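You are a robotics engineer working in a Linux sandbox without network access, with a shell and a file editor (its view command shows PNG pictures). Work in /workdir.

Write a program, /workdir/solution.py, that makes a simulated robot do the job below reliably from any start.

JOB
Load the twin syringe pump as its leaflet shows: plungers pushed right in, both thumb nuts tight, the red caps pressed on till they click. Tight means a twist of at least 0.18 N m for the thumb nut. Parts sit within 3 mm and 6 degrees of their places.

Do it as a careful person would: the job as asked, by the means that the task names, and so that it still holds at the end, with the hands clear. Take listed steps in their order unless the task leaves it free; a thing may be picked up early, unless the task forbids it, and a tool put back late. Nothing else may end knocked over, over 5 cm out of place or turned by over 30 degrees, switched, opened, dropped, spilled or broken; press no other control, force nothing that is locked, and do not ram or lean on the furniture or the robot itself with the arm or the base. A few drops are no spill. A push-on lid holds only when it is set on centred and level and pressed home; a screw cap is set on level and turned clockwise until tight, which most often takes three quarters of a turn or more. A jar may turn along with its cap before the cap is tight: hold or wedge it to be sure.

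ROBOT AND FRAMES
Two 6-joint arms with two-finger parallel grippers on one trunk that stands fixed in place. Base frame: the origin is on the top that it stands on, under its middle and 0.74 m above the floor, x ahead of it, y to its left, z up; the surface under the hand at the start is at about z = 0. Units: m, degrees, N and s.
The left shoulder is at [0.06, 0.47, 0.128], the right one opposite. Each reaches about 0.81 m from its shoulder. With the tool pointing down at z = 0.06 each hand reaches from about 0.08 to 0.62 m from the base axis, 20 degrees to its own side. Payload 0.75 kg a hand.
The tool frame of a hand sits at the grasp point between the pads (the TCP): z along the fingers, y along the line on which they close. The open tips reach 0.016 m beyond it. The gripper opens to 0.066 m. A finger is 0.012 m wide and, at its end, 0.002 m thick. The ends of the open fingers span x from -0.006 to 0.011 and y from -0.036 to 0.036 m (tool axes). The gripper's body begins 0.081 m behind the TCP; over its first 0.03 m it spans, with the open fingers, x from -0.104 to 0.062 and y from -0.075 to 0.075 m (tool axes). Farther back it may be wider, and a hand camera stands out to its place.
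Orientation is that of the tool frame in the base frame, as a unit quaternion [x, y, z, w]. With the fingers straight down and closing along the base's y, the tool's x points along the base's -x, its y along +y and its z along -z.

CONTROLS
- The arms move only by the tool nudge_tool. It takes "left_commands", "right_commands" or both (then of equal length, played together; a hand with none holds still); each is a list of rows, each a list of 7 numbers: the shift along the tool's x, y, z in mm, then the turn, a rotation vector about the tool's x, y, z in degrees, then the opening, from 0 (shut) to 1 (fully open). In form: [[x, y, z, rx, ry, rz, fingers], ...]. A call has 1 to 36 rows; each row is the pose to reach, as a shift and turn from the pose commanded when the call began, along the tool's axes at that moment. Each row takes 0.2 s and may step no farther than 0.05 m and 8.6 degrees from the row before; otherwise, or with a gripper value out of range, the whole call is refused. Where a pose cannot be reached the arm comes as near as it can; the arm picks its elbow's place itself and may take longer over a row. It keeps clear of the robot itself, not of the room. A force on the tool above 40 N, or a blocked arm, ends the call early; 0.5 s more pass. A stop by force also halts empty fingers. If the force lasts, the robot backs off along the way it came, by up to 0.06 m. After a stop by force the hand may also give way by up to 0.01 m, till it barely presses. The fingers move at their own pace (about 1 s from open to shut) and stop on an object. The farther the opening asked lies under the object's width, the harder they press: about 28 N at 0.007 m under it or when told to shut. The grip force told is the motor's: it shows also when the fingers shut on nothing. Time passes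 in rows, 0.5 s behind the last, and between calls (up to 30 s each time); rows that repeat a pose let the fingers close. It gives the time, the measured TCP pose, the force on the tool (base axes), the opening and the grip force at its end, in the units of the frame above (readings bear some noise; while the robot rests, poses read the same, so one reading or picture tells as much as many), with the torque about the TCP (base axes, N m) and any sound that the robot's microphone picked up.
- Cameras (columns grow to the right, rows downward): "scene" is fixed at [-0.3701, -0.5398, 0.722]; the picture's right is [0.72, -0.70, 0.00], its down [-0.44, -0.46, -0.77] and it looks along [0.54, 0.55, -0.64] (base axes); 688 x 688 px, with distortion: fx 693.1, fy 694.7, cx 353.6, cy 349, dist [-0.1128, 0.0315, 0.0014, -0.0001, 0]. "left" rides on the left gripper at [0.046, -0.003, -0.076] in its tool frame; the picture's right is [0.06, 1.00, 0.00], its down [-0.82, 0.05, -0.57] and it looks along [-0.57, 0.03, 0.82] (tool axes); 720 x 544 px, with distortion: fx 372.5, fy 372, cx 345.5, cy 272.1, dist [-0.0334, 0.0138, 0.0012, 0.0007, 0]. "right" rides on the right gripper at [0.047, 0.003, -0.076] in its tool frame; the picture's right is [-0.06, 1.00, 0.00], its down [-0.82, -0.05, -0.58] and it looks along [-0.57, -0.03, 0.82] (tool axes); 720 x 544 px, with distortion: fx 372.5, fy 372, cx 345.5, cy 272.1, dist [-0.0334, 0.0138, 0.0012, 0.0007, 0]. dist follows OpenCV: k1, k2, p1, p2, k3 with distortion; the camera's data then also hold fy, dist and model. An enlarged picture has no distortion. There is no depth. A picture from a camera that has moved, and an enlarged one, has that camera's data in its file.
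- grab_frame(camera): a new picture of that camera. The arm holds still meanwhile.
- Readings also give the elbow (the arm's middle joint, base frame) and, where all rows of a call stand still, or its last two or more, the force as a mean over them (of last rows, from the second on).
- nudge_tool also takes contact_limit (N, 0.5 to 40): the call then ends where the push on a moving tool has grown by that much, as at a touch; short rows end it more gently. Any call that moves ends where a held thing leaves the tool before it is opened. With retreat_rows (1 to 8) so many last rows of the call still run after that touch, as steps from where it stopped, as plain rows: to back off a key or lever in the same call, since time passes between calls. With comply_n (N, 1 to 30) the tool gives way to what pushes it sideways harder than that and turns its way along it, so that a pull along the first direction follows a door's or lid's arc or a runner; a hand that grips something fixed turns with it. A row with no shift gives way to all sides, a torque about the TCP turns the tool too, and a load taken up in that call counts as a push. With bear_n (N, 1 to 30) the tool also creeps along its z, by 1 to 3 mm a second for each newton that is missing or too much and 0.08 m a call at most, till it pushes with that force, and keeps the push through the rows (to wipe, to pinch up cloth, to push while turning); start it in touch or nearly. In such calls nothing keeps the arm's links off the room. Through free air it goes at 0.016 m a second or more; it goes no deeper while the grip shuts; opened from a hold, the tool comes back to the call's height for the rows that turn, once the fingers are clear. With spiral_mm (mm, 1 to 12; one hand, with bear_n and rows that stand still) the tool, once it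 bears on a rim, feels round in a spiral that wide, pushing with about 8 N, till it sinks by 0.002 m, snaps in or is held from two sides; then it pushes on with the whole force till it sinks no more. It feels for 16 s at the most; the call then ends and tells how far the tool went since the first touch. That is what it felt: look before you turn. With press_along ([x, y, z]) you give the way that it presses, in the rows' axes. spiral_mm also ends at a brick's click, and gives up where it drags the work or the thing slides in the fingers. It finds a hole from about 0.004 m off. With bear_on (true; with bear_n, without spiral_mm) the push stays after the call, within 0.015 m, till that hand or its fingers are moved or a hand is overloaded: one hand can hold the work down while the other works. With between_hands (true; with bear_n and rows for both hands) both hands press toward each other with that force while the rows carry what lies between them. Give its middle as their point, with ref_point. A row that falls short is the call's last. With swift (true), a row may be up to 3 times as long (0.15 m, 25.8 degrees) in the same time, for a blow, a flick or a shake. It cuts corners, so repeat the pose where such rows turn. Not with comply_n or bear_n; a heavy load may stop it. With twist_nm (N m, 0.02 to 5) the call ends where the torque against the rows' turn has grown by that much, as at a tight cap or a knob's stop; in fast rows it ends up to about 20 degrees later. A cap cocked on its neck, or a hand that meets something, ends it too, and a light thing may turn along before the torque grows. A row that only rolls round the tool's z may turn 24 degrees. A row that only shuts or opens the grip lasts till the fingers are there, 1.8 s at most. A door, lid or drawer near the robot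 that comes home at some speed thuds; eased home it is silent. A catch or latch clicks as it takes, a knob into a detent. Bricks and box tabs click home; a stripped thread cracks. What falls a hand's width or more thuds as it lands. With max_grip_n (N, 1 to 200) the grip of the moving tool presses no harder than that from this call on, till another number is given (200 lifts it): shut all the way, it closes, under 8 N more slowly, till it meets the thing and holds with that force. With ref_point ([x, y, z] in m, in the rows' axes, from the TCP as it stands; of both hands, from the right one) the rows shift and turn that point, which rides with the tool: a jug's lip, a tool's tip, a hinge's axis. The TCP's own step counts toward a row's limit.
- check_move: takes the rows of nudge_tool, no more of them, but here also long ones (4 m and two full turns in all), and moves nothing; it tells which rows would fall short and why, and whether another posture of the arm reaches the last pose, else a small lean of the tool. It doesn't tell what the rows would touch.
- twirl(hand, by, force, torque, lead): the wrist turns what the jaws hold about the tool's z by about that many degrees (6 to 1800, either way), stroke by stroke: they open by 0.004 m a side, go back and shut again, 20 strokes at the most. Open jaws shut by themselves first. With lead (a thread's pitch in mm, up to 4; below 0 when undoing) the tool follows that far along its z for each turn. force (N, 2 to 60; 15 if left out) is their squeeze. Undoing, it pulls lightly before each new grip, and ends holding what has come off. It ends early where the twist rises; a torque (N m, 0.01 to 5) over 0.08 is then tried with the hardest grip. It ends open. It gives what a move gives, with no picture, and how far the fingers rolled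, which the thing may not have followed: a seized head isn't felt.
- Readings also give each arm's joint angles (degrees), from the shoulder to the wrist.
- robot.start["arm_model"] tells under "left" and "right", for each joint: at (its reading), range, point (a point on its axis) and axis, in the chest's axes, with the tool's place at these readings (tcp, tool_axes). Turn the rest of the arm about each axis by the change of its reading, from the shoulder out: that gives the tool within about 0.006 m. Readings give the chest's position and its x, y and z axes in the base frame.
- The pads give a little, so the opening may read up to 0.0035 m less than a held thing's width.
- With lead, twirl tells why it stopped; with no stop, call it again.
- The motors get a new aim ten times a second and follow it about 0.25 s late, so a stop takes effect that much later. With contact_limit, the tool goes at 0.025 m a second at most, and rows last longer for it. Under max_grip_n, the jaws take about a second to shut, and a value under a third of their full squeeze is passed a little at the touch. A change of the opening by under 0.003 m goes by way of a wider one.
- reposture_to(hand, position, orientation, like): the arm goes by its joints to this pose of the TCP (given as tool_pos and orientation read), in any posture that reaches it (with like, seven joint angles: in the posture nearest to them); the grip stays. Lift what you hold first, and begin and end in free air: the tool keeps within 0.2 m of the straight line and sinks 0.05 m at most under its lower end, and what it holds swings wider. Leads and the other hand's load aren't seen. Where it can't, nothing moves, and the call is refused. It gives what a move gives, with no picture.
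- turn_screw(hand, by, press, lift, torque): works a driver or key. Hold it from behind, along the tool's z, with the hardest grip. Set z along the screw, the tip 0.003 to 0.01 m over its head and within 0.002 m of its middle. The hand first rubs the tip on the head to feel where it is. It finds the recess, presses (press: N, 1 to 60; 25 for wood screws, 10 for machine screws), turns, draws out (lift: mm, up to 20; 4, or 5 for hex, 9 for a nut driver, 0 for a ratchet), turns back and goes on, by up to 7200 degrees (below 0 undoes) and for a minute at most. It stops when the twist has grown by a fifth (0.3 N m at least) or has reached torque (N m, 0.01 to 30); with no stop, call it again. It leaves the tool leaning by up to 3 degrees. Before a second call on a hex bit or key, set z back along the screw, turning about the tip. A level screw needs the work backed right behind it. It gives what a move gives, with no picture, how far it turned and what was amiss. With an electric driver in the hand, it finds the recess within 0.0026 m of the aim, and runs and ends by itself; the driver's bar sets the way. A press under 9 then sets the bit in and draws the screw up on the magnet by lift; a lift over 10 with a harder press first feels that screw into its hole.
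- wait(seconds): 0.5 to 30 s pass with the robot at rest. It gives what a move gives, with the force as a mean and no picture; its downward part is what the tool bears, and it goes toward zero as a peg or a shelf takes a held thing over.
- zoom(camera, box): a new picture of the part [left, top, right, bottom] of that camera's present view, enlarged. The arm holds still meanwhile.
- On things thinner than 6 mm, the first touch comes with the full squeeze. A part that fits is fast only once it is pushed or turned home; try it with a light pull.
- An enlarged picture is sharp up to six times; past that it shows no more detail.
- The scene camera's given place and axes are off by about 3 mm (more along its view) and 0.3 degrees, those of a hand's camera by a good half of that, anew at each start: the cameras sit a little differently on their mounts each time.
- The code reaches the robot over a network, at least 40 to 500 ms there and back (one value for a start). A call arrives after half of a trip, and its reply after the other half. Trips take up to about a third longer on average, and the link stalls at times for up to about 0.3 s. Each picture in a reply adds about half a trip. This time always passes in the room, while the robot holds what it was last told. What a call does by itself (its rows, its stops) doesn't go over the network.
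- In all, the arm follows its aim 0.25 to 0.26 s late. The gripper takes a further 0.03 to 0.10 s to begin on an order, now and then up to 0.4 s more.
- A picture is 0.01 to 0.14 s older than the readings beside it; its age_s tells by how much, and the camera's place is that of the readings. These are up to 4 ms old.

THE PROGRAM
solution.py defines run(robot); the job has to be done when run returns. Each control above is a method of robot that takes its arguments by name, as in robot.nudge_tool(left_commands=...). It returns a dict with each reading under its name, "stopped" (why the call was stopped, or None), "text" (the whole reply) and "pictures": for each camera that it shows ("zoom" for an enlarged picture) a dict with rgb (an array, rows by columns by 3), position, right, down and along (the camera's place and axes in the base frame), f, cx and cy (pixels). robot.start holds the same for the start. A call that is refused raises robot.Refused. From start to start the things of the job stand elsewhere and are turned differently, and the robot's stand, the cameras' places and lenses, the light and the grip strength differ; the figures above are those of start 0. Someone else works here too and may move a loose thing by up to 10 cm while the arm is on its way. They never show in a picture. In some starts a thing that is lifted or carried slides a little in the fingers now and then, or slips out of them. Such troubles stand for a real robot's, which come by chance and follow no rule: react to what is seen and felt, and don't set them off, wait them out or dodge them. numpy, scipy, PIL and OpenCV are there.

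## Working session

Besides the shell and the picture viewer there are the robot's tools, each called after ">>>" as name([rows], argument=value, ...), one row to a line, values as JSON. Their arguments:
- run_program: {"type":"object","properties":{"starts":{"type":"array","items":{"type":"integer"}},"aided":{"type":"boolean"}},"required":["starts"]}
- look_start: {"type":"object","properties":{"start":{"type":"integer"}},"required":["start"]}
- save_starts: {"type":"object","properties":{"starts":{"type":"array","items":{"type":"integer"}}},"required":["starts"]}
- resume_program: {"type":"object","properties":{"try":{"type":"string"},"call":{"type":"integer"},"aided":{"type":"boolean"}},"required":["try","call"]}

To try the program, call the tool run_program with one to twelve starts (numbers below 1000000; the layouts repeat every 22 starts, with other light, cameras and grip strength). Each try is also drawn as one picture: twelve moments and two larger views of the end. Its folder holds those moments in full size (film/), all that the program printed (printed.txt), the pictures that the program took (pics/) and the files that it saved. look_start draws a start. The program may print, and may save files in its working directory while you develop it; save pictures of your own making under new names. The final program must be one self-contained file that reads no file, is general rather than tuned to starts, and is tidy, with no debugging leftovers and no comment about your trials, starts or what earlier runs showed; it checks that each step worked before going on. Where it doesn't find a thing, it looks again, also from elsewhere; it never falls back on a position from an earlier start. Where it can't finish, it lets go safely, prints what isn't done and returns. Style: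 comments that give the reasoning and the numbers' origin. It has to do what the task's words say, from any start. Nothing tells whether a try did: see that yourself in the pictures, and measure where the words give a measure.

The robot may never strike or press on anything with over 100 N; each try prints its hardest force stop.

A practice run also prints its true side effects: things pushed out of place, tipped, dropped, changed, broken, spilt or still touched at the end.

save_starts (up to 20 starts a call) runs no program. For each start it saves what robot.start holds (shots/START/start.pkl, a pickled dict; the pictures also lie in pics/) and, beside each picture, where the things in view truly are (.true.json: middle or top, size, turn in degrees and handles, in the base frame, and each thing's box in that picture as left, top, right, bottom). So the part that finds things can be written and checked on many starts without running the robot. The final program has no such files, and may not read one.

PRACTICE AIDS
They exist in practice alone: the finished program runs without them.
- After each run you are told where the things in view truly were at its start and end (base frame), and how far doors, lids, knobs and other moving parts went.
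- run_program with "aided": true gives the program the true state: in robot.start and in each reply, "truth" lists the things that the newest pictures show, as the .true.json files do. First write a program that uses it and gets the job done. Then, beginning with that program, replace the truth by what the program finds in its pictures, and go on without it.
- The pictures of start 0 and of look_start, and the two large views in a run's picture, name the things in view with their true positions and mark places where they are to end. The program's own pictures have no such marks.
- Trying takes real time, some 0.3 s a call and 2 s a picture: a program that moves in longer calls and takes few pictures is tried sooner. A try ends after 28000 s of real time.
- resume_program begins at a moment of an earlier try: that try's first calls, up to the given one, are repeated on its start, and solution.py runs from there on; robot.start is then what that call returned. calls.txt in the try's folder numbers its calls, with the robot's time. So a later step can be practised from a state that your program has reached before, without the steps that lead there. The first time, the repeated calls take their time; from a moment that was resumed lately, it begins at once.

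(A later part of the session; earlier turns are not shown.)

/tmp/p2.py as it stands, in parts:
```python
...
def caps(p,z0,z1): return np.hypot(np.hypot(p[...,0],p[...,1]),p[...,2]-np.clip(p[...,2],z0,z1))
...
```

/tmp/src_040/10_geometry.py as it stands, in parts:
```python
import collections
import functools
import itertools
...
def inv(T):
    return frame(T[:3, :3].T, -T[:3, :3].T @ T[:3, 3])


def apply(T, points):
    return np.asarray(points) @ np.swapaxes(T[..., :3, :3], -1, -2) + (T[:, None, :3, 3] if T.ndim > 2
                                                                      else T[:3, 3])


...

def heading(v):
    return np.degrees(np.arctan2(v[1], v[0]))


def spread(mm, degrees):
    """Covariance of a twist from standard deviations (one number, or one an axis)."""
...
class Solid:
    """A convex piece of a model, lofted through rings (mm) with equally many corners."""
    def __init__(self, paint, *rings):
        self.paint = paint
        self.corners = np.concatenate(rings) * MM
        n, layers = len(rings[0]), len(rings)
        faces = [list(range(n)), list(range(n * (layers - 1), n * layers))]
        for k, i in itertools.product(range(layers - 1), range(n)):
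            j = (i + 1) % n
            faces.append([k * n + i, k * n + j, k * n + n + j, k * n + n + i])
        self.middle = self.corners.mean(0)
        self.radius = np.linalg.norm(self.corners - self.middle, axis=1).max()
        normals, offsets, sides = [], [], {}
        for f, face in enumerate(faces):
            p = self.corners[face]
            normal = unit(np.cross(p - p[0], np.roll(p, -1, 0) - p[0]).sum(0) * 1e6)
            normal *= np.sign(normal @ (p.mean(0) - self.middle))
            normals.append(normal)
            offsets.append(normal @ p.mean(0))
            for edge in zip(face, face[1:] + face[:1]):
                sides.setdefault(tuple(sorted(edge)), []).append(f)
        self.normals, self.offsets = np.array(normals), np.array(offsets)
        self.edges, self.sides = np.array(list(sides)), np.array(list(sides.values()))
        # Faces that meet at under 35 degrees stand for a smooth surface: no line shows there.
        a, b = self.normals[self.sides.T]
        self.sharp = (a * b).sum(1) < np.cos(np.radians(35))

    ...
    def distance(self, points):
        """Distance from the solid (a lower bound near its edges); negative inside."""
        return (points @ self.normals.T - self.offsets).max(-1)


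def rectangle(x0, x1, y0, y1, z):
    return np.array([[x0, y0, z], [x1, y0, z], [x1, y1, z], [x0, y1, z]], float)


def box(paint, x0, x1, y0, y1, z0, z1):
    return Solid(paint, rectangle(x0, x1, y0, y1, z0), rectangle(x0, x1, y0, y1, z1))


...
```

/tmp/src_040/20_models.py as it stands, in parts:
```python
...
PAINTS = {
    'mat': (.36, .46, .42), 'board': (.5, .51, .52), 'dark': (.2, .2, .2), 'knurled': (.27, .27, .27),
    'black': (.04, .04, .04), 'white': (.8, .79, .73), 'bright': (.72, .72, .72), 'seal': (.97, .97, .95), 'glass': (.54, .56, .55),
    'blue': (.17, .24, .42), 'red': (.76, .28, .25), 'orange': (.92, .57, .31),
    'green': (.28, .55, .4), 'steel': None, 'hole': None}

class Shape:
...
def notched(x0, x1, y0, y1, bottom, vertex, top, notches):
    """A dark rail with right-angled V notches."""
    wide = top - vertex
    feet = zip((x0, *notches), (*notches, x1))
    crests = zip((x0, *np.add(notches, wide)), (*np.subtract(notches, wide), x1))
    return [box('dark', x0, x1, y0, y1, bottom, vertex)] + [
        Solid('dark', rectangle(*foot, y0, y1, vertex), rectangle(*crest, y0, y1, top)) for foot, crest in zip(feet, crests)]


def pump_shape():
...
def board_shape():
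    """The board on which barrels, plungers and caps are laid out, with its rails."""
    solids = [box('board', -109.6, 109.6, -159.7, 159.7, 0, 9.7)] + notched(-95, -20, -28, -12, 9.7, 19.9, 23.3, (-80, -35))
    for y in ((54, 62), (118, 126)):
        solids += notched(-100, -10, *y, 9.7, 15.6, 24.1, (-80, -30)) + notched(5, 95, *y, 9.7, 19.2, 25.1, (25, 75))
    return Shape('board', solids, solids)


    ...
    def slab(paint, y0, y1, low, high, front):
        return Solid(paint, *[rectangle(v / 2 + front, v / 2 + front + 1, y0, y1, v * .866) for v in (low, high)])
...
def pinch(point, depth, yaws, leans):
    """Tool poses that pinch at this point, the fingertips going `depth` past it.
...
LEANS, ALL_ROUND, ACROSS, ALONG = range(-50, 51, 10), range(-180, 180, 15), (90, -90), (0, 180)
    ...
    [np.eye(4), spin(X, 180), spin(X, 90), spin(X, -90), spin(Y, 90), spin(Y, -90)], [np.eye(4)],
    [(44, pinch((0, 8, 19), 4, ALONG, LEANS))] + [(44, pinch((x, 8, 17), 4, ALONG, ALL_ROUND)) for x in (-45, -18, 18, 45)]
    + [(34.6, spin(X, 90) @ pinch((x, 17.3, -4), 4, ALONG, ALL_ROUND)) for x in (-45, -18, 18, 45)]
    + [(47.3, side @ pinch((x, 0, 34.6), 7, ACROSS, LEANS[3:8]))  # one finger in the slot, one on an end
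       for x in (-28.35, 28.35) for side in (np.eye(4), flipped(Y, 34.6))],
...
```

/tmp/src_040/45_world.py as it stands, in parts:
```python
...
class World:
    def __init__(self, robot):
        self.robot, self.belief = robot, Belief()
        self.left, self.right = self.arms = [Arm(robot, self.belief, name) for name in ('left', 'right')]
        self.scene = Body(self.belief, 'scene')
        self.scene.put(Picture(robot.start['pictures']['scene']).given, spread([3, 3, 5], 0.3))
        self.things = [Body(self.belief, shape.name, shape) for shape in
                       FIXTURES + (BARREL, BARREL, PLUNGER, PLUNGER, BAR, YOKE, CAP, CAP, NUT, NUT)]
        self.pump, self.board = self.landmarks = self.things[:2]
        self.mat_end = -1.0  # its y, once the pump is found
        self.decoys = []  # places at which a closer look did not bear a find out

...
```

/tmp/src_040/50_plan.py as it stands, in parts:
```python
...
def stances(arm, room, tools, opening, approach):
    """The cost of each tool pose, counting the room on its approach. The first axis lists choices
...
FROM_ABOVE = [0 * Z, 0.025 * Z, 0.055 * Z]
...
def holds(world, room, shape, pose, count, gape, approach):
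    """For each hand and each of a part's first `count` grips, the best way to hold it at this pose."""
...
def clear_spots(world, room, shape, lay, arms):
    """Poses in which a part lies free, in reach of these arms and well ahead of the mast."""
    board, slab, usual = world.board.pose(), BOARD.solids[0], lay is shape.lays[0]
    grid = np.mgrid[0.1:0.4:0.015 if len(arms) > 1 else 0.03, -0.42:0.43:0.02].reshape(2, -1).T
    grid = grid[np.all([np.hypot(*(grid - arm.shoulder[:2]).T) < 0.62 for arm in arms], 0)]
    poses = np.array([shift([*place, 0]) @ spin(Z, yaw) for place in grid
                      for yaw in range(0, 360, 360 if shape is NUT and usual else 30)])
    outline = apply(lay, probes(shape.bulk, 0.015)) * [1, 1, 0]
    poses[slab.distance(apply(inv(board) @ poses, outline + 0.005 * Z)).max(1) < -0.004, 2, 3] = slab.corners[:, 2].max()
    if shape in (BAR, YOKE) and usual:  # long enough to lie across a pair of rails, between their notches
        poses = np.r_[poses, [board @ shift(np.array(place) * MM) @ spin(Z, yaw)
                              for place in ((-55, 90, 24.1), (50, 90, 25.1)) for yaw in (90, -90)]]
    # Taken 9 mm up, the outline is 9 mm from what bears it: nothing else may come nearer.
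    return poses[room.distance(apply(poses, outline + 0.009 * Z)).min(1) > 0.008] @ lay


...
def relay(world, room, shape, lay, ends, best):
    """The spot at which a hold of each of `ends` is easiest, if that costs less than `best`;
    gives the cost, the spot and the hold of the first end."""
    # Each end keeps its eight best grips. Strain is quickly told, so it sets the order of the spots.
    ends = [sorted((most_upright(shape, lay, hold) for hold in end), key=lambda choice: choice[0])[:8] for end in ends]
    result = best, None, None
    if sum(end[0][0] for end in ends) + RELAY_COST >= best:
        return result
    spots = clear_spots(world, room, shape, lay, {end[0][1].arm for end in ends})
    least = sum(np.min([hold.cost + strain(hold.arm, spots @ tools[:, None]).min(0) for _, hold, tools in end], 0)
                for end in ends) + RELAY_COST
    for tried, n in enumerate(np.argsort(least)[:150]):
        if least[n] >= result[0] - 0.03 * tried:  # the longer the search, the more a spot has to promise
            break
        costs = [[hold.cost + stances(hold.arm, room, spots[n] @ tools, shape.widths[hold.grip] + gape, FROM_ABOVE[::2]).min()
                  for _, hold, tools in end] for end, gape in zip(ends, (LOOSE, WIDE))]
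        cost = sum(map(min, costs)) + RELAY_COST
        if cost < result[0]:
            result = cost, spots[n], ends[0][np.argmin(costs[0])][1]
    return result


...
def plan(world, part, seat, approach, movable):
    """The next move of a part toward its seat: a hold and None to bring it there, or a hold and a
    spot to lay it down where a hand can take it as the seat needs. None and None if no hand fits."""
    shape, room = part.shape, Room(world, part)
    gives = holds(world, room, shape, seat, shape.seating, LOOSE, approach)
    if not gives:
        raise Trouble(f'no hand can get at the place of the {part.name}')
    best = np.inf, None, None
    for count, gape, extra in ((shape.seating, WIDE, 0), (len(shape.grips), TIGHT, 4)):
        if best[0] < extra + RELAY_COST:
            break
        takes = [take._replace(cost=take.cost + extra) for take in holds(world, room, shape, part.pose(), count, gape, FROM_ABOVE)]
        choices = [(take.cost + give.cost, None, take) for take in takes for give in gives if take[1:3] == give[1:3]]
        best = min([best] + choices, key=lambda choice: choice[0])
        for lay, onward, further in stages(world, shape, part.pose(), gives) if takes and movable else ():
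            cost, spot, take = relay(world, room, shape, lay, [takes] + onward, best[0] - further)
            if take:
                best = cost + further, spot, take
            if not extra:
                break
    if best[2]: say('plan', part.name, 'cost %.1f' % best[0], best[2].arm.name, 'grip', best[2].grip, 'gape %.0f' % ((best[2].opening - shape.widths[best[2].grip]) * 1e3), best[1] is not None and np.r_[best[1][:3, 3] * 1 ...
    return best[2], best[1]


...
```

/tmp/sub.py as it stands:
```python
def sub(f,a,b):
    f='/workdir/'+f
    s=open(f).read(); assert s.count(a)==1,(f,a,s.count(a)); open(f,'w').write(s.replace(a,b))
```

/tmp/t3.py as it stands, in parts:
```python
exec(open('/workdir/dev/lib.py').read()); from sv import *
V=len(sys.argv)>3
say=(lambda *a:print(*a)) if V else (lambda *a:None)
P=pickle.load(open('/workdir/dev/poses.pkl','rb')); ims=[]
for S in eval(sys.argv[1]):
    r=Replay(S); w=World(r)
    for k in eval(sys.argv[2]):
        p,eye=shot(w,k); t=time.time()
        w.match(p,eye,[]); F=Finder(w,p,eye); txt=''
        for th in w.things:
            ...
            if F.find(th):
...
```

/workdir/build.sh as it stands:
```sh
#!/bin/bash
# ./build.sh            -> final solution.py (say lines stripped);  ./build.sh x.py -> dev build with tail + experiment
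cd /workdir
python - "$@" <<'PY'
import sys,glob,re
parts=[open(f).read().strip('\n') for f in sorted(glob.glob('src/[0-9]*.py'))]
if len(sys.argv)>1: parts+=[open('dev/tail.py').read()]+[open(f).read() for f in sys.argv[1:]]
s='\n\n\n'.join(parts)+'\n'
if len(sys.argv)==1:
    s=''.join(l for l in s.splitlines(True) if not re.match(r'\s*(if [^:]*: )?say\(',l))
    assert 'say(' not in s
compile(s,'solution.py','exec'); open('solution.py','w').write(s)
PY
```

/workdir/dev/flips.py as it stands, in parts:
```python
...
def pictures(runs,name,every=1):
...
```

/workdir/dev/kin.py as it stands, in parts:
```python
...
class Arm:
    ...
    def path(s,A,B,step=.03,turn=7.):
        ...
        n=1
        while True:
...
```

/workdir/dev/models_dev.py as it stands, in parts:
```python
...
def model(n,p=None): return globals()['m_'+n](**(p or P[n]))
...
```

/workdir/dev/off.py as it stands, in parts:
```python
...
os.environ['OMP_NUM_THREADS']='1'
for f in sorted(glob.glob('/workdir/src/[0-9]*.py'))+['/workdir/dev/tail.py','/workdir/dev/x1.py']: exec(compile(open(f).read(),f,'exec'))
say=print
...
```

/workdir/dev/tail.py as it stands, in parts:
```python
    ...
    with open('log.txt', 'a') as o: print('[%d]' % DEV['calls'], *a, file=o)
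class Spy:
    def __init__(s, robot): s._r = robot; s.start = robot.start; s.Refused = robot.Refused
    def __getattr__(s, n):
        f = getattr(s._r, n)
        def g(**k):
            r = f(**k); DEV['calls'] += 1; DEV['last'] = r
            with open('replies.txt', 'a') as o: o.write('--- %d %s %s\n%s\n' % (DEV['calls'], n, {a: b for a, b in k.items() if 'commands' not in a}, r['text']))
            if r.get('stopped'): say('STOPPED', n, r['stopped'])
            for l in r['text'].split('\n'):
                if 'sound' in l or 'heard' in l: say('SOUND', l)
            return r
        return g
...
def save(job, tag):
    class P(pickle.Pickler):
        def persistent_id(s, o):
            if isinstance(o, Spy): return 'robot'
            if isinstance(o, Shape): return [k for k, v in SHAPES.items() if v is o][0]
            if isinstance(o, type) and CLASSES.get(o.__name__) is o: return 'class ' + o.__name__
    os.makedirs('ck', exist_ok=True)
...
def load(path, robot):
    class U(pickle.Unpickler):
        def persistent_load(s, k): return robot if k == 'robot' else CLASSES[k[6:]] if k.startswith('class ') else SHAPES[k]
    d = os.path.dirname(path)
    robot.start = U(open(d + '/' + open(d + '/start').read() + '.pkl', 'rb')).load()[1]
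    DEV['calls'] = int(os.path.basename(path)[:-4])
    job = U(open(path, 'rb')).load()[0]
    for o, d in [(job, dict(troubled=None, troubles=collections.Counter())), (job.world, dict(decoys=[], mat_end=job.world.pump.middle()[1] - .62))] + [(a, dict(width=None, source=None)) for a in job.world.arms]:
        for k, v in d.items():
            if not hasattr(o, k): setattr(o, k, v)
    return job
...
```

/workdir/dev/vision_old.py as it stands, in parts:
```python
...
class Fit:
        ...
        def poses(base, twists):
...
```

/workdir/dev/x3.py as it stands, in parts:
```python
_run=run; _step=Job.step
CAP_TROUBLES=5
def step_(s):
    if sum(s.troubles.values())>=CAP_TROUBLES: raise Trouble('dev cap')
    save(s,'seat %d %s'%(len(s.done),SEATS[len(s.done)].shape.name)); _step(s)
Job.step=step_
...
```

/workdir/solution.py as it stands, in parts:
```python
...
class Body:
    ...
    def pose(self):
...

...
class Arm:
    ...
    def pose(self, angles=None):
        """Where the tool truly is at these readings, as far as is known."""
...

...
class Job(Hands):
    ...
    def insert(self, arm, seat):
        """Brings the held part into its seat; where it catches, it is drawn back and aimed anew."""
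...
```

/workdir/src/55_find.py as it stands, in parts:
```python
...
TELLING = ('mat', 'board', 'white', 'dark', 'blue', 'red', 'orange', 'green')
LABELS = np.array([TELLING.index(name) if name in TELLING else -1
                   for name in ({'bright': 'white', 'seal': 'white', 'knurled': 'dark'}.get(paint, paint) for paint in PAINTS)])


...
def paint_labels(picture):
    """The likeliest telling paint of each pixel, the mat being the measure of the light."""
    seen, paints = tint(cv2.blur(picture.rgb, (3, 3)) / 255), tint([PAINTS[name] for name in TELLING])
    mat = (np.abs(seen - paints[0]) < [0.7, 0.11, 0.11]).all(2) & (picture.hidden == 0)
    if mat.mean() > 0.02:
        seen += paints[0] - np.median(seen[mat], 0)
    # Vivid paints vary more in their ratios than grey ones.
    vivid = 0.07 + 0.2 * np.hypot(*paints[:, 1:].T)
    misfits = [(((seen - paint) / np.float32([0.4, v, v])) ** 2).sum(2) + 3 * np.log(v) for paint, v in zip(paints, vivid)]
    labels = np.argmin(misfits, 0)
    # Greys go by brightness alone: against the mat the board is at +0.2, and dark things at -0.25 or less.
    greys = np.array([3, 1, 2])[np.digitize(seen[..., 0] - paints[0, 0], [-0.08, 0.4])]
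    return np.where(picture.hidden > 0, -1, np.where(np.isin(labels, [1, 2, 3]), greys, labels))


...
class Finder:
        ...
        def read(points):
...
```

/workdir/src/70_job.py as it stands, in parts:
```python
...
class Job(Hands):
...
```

```bash
cd /workdir && python - <<'E'
import sys,re; sys.path.insert(0,'dev')
from sub import sub
f='src/20_models.py'
sub(f,"""    'black': (.04, .04, .04), 'white': (.8, .79, .73), 'bright': (.72, .72, .72), 'seal': (.97, .97, .95), 'glass': (.54, .56, .55),
    'blue': (.17, .24, .42), 'red': (.76, .28, .25), 'orange': (.92, .57, .31),
""","""    'black': (.04, .04, .04), 'white': (.8, .79, .73), 'bright': (.72, .72, .72), 'seal': (.97, .97, .95),
    'glass': (.54, .56, .55), 'blue': (.17, .24, .42), 'red': (.76, .28, .25), 'orange': (.92, .57, .31),
""")
sub(f,"""        Solid('dark', rectangle(*foot, y0, y1, vertex), rectangle(*crest, y0, y1, top)) for foot, crest in zip(feet, crests)]
""","""        Solid('dark', rectangle(*foot, y0, y1, vertex), rectangle(*crest, y0, y1, top))
        for foot, crest in zip(feet, crests)]
""")
sub(f,"""    solids = [box('board', -109.6, 109.6, -159.7, 159.7, 0, 9.7)] + notched(-95, -20, -28, -12, 9.7, 19.9, 23.3, (-80, -35))
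""","""    solids = [box('board', -109.6, 109.6, -159.7, 159.7, 0, 9.7)]
    solids += notched(-95, -20, -28, -12, 9.7, 19.9, 23.3, (-80, -35))
""")
sub(f,"""    [(44, pinch((0, 8, 19), 4, ALONG, LEANS))] + [(44, pinch((x, 8, 17), 4, ALONG, ALL_ROUND)) for x in (-45, -18, 18, 45)]
""","""    [(44, pinch((0, 8, 19), 4, ALONG, LEANS))]
    + [(44, pinch((x, 8, 17), 4, ALONG, ALL_ROUND)) for x in (-45, -18, 18, 45)]
""")
f='src/50_plan.py'
sub(f,"""    poses[slab.distance(apply(inv(board) @ poses, outline + 0.005 * Z)).max(1) < -0.004, 2, 3] = slab.corners[:, 2].max()
""","""    on_board = slab.distance(apply(inv(board) @ poses, outline + 0.005 * Z)).max(1) < -0.004
    poses[on_board, 2, 3] = slab.corners[:, 2].max()
""")
sub(f,"""        costs = [[hold.cost + stances(hold.arm, room, spots[n] @ tools, shape.widths[hold.grip] + gape, FROM_ABOVE[::2]).min()
""","""        costs = [[hold.cost + stances(hold.arm, room, spots[n] @ tools, shape.widths[hold.grip] + gape,
                                      FROM_ABOVE[::2]).min()
""")
sub(f,"""        takes = [take._replace(cost=take.cost + extra) for take in holds(world, room, shape, part.pose(), count, gape, FROM_ABOVE)]
""","""        takes = [take._replace(cost=take.cost + extra)
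                 for take in holds(world, room, shape, part.pose(), count, gape, FROM_ABOVE)]
""")
f='src/55_find.py'
sub(f,"""LABELS = np.array([TELLING.index(name) if name in TELLING else -1
                   for name in ({'bright': 'white', 'seal': 'white', 'knurled': 'dark'}.get(paint, paint) for paint in PAINTS)])
""","""SHADES = {'bright': 'white', 'seal': 'white', 'knurled': 'dark'}
LABELS = np.array([TELLING.index(name) if name in TELLING else -1 for name in map(SHADES.get, PAINTS, PAINTS)])
""")
sub(f,"""    misfits = [(((seen - paint) / np.float32([0.4, v, v])) ** 2).sum(2) + 3 * np.log(v) for paint, v in zip(paints, vivid)]
""","""    misfits = [(((seen - paint) / np.float32([0.4, v, v])) ** 2).sum(2) + 3 * np.log(v)
               for paint, v in zip(paints, vivid)]
""")
f='src/10_geometry.py'
sub(f,"import collections\n",'''"""Loads the twin syringe pump in its leaflet's order: two barrels, the clamp bar and its thumb nut,
two plungers, the yoke and its thumb nut, two caps.

Every thing has a model. It is found by its colours, and its pose is then measured by fitting the
model's edges to the pictures. A part goes to its seat by looks and moves, since the arms are some
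degrees off their readings, and is pushed home by feel. Each step is checked by picture, sound or
torque; after a slip, a drop or a miss the hands are cleared and the part is looked for anew.
"""
import collections
''')
E
./build.sh && awk 'length>120{print FNR": "$0}' solution.py; cat > dev/unused.py <<'E'
import ast,collections
s=open('/workdir/solution.py').read(); t=ast.parse(s)
loads=collections.Counter(n.id for n in ast.walk(t) if isinstance(n,ast.Name) and isinstance(n.ctx,ast.Load))
attrs=collections.Counter(n.attr for n in ast.walk(t) if isinstance(n,ast.Attribute) and isinstance(n.ctx,ast.Load))
for n in ast.walk(t):
    if isinstance(n,(ast.FunctionDef,ast.ClassDef)) and not loads[n.name] and not attrs[n.name] and n.name not in('run','__init__'): print('unused def',n.name)
    if isinstance(n,ast.Attribute) and isinstance(n.ctx,ast.Store) and not attrs[n.attr]: print('unused attr',n.attr,n.lineno)
    if isinstance(n,ast.FunctionDef):
        L={m.id for m in ast.walk(n) if isinstance(m,ast.Name) and isinstance(m.ctx,ast.Load)}
        for m in ast.walk(n):
            if isinstance(m,ast.Name) and isinstance(m.ctx,ast.Store) and m.id not in L and m.id!='_': print('unused local',n.name,m.id,m.lineno)
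        for a in n.args.args:
            if a.arg not in L and a.arg!='self': print('unused arg',n.name,a.arg)
for n in t.body:
    if isinstance(n,ast.Assign):
        for m in ast.walk(n):
            if isinstance(m,ast.Name) and isinstance(m.ctx,ast.Store) and not loads[m.id]: print('unused global',m.id)
import builtins
defined={n.id for n in ast.walk(t) if isinstance(n,ast.Name) and isinstance(n.ctx,ast.Store)}|{n.name for n in ast.walk(t) if isinstance(n,(ast.FunctionDef,ast.ClassDef))}|{a.arg for n in ast.walk(t) if isinstance(n,ast.arguments) for a in n.args+([n.vararg] if n.vararg else [])+([n.kwarg] if n.kwarg else [])}|{(a.asname or a.name) for n in ast.walk(t) if isinstance(n,(ast.Import,ast.ImportFrom)) for a in n.names}|{n.name for n in ast.walk(t) if isinstance(n,ast.ExceptHandler)}
print('undefined',[k for k in loads if k not in defined and not hasattr(builtins,k)])
E
python dev/unused.py; cd dev; time python /tmp/t3.py 'range(0,6)' '[2,3]' 2>&1 | cut -c1-220
```

```text
unused def heading
unused attr radius 126
unused attr left 1048
unused attr right 1048
undefined []
0 2  pump 2/0 board 13/0 leafl 0/0 3s
0 3  barre 8/1 barre 8/0 plung 8/0 plung 8/0 clamp 8/1 yoke 9/0 cap 8/180 cap 8/176 thumb 9/5 thumb 10/1 10s
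1 2  pump 5/0 board 4/0 leafl 0/0 3s
1 3  barre 8/0 barre 8/0 plung 8/1 plung 8/1 clamp 8/1 yoke 7/1 cap 7/178 cap 7/178 thumb 7/5 thumb 8/4 10s
2 2  pump 7/0 board 5/0 leafl 0/0 3s
2 3  barre 9/1 barre 9/1 plung 8/1 plung 8/1 clamp 7/0 yoke 7/0 cap 6/174 cap 6/176 thumb 6/0 thumb 10/11 10s
3 2  pump 9/0 board 10/0 leafl 0/0 3s
3 3  barre 13/0 barre 13/0 plung 13/1 plung 13/1 clamp 12/1 yoke 12/180 cap 12/1 cap 12/4 thumb 12/5 thumb 12/2 10s
4 2  pump 3/0 board 7/0 leafl 0/0 3s
4 3  barre 5/1 barre 6/0 plung 5/1 plung 4/1 clamp 2/8 yoke MISSING cap 2/176 cap 2/3 thumb 1/0 thumb 142/5 10s
5 2  pump 3/0 board 4/0 leafl 0/0 3s
5 3  barre 6/1 barre 6/1 plung 6/1 plung 6/1 clamp 5/1 yoke 4/1 cap 5/5 cap 5/9 thumb 5/1 thumb 5/1 14s
real	1m26.101s
user	1m32.796s
sys	0m0.960s
```

```bash
cd /workdir/dev; python /tmp/t3.py 'range(4,5)' '[2,3]' v 2>&1 | grep -i "yoke\|thumb" | cut -c1-200
```

```text
   guess yoke colour 0.78 support 0.29/64 [ 115.85 -328.37   61.71] 133 up [57.3  0.   0. ]
   guess yoke colour 0.77 support 0.17/80 [ 104.91 -329.6    61.71] -47 up [-57.3   0.    0. ]
   guess yoke colour 0.77 support 0.33/89 [ 108.84 -334.48   61.71] 72 up [-57.3   0.    0. ]
   guess yoke colour 0.77 support 0.50/61 [ 141.26 -321.2    27.01] 69 up [ 0.   0.  57.3]
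   guess yoke colour 0.76 support 0.18/70 [ 113.02 -327.72   61.71] 123 up [-57.3   0.    0. ]
   guess yoke colour 0.76 support 0.38/66 [ 113.29 -330.05   61.71] 12 up [-57.3   0.    0. ]
   guess thumb nut colour 0.90 support 0.95/15 [ 183.39 -228.71   16.71] -165 up [ 0.   0.  57.3]
   guess thumb nut colour 0.88 support 0.96/14 [ 183.49 -227.88   16.71] -22 up [ 0.   0.  57.3]
   guess thumb nut colour 0.87 support 0.41/17 [ 258.51 -411.03    7.  ] -68 up [ 0.   0.  57.3]
   guess thumb nut colour 0.86 support 0.93/15 [ 185.32 -227.22   16.71] 66 up [ 0.   0.  57.3]
   guess thumb nut colour 0.81 support 0.41/17 [ 253.86 -409.19    7.  ] 176 up [ 0.   0.  57.3]
   guess thumb nut colour 0.79 support 0.75/18 [ 179.69 -231.     22.36] 122 up [ 0.  57.3  0. ]
   ground thumb nut [ 0.16 -0.16] 0.0 doubt 0 up [ 0.01  0.01 57.3 ]
   guess thumb nut colour 0.87 support 0.41/17 [ 258.88 -411.2     7.  ] -69 up [ 0.   0.  57.3]
   guess thumb nut colour 0.82 support 0.48/16 [ 254.48 -409.02    7.  ] -178 up [ 0.   0.  57.3]
   guess thumb nut colour 0.79 support 0.45/16 [ 252.83 -557.37   13.  ] -85 up [ 0.  57.3  0. ]
   guess thumb nut colour 0.78 support 0.57/16 [ 264.13 -347.96   16.71] -82 up [ 0.   0.  57.3]
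   guess thumb nut colour 0.78 support 0.39/17 [ 249.83 -399.77    7.  ] 57 up [ 0.   0.  57.3]
   guess thumb nut colour 0.77 support 0.53/15 [ 368.23 -410.08    7.  ] -142 up [ 0.   0.  57.3]
   ground thumb nut [-0.15  0.11] 0.0 doubt 0 up [-0.01 -0.01 57.3 ]
4 3  barre 5/1 barre 6/0 plung 5/1 plung 4/1 clamp 2/8 yoke MISSING cap 2/176 cap 2/3 thumb 1/0 thumb 142/5 11s
```

View /tmp/a.png

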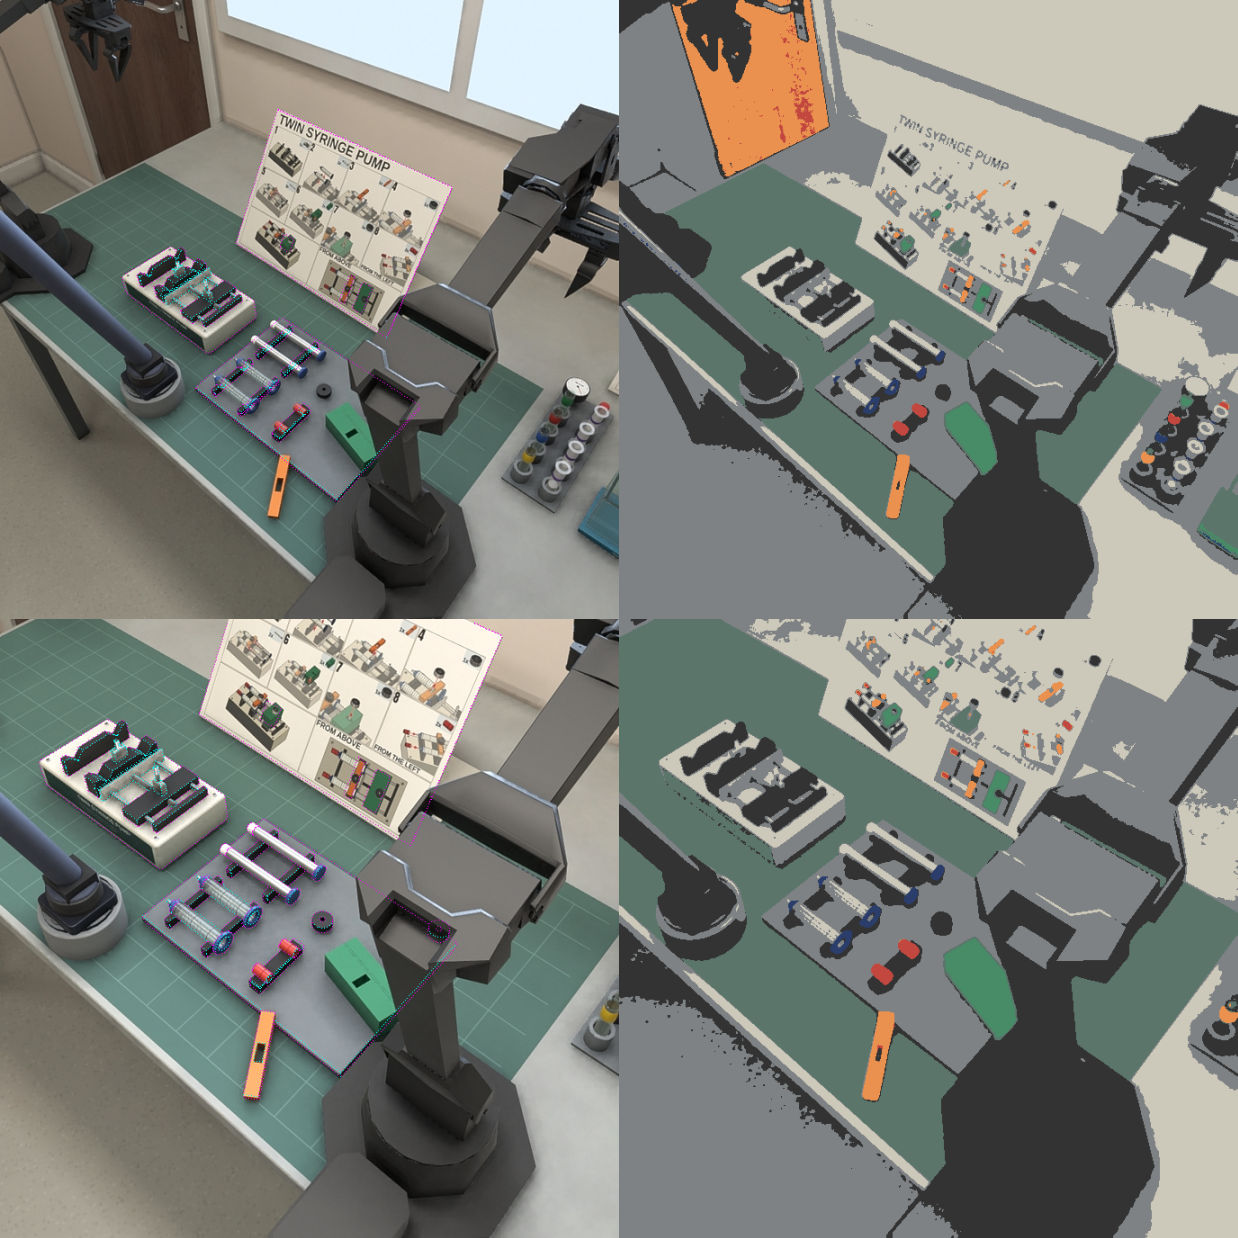

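```bash
cd /workdir && python - <<'E'
import sys,re; sys.path.insert(0,'dev')
from sub import sub
sub('src/10_geometry.py',"""def heading(v):
    return np.degrees(np.arctan2(v[1], v[0]))


""","")
sub('src/10_geometry.py',"""        self.radius = np.linalg.norm(self.corners - self.middle, axis=1).max()
""","")
sub('src/45_world.py',"self.left, self.right = self.arms = [","self.arms = [")
sub('dev/tail.py',"class Spy:","def heading(v): return np.degrees(np.arctan2(v[1], v[0]))\nWorld.left=property(lambda s:s.arms[0]); World.right=property(lambda s:s.arms[1])\nclass Spy:")
sub('dev/tail.py',"dict(troubled=None, troubles=collections.Counter())","dict(troubled=None, troubles=collections.Counter(), surveyed=True, setbacks=(Trouble, robot.Refused, ValueError))")
sub('dev/x3.py',"save(s,'seat %d","(save if s.surveyed else lambda *a:0)(s,'seat %d")
E
cat >> dev/x3.py <<'E'
_survey=Job.survey
def survey_(s):
    _survey(s); s.surveyed=True; save(s,'seat 0 barrel')
Job.survey=survey_
E
sed -i 's/CAP_TROUBLES=5/CAP_TROUBLES=12/' dev/x3.py
python - <<'E'
s=open('/workdir/dev/tail.py').read()
s=s.replace("            if isinstance(o, Spy): return 'robot'\n","            if isinstance(o, Spy): return 'robot'\n            if o is job.setbacks: return 'setbacks'\n")
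s=s.replace("return robot if k == 'robot' else","return robot if k == 'robot' else (Trouble, robot.Refused, ValueError) if k == 'setbacks' else")
open('/workdir/dev/tail.py','w').write(s)
E
./build.sh && python dev/unused.py; ./build.sh dev/x1.py dev/x3.py; cp -r src /tmp/src_041
```

```text
undefined []
```

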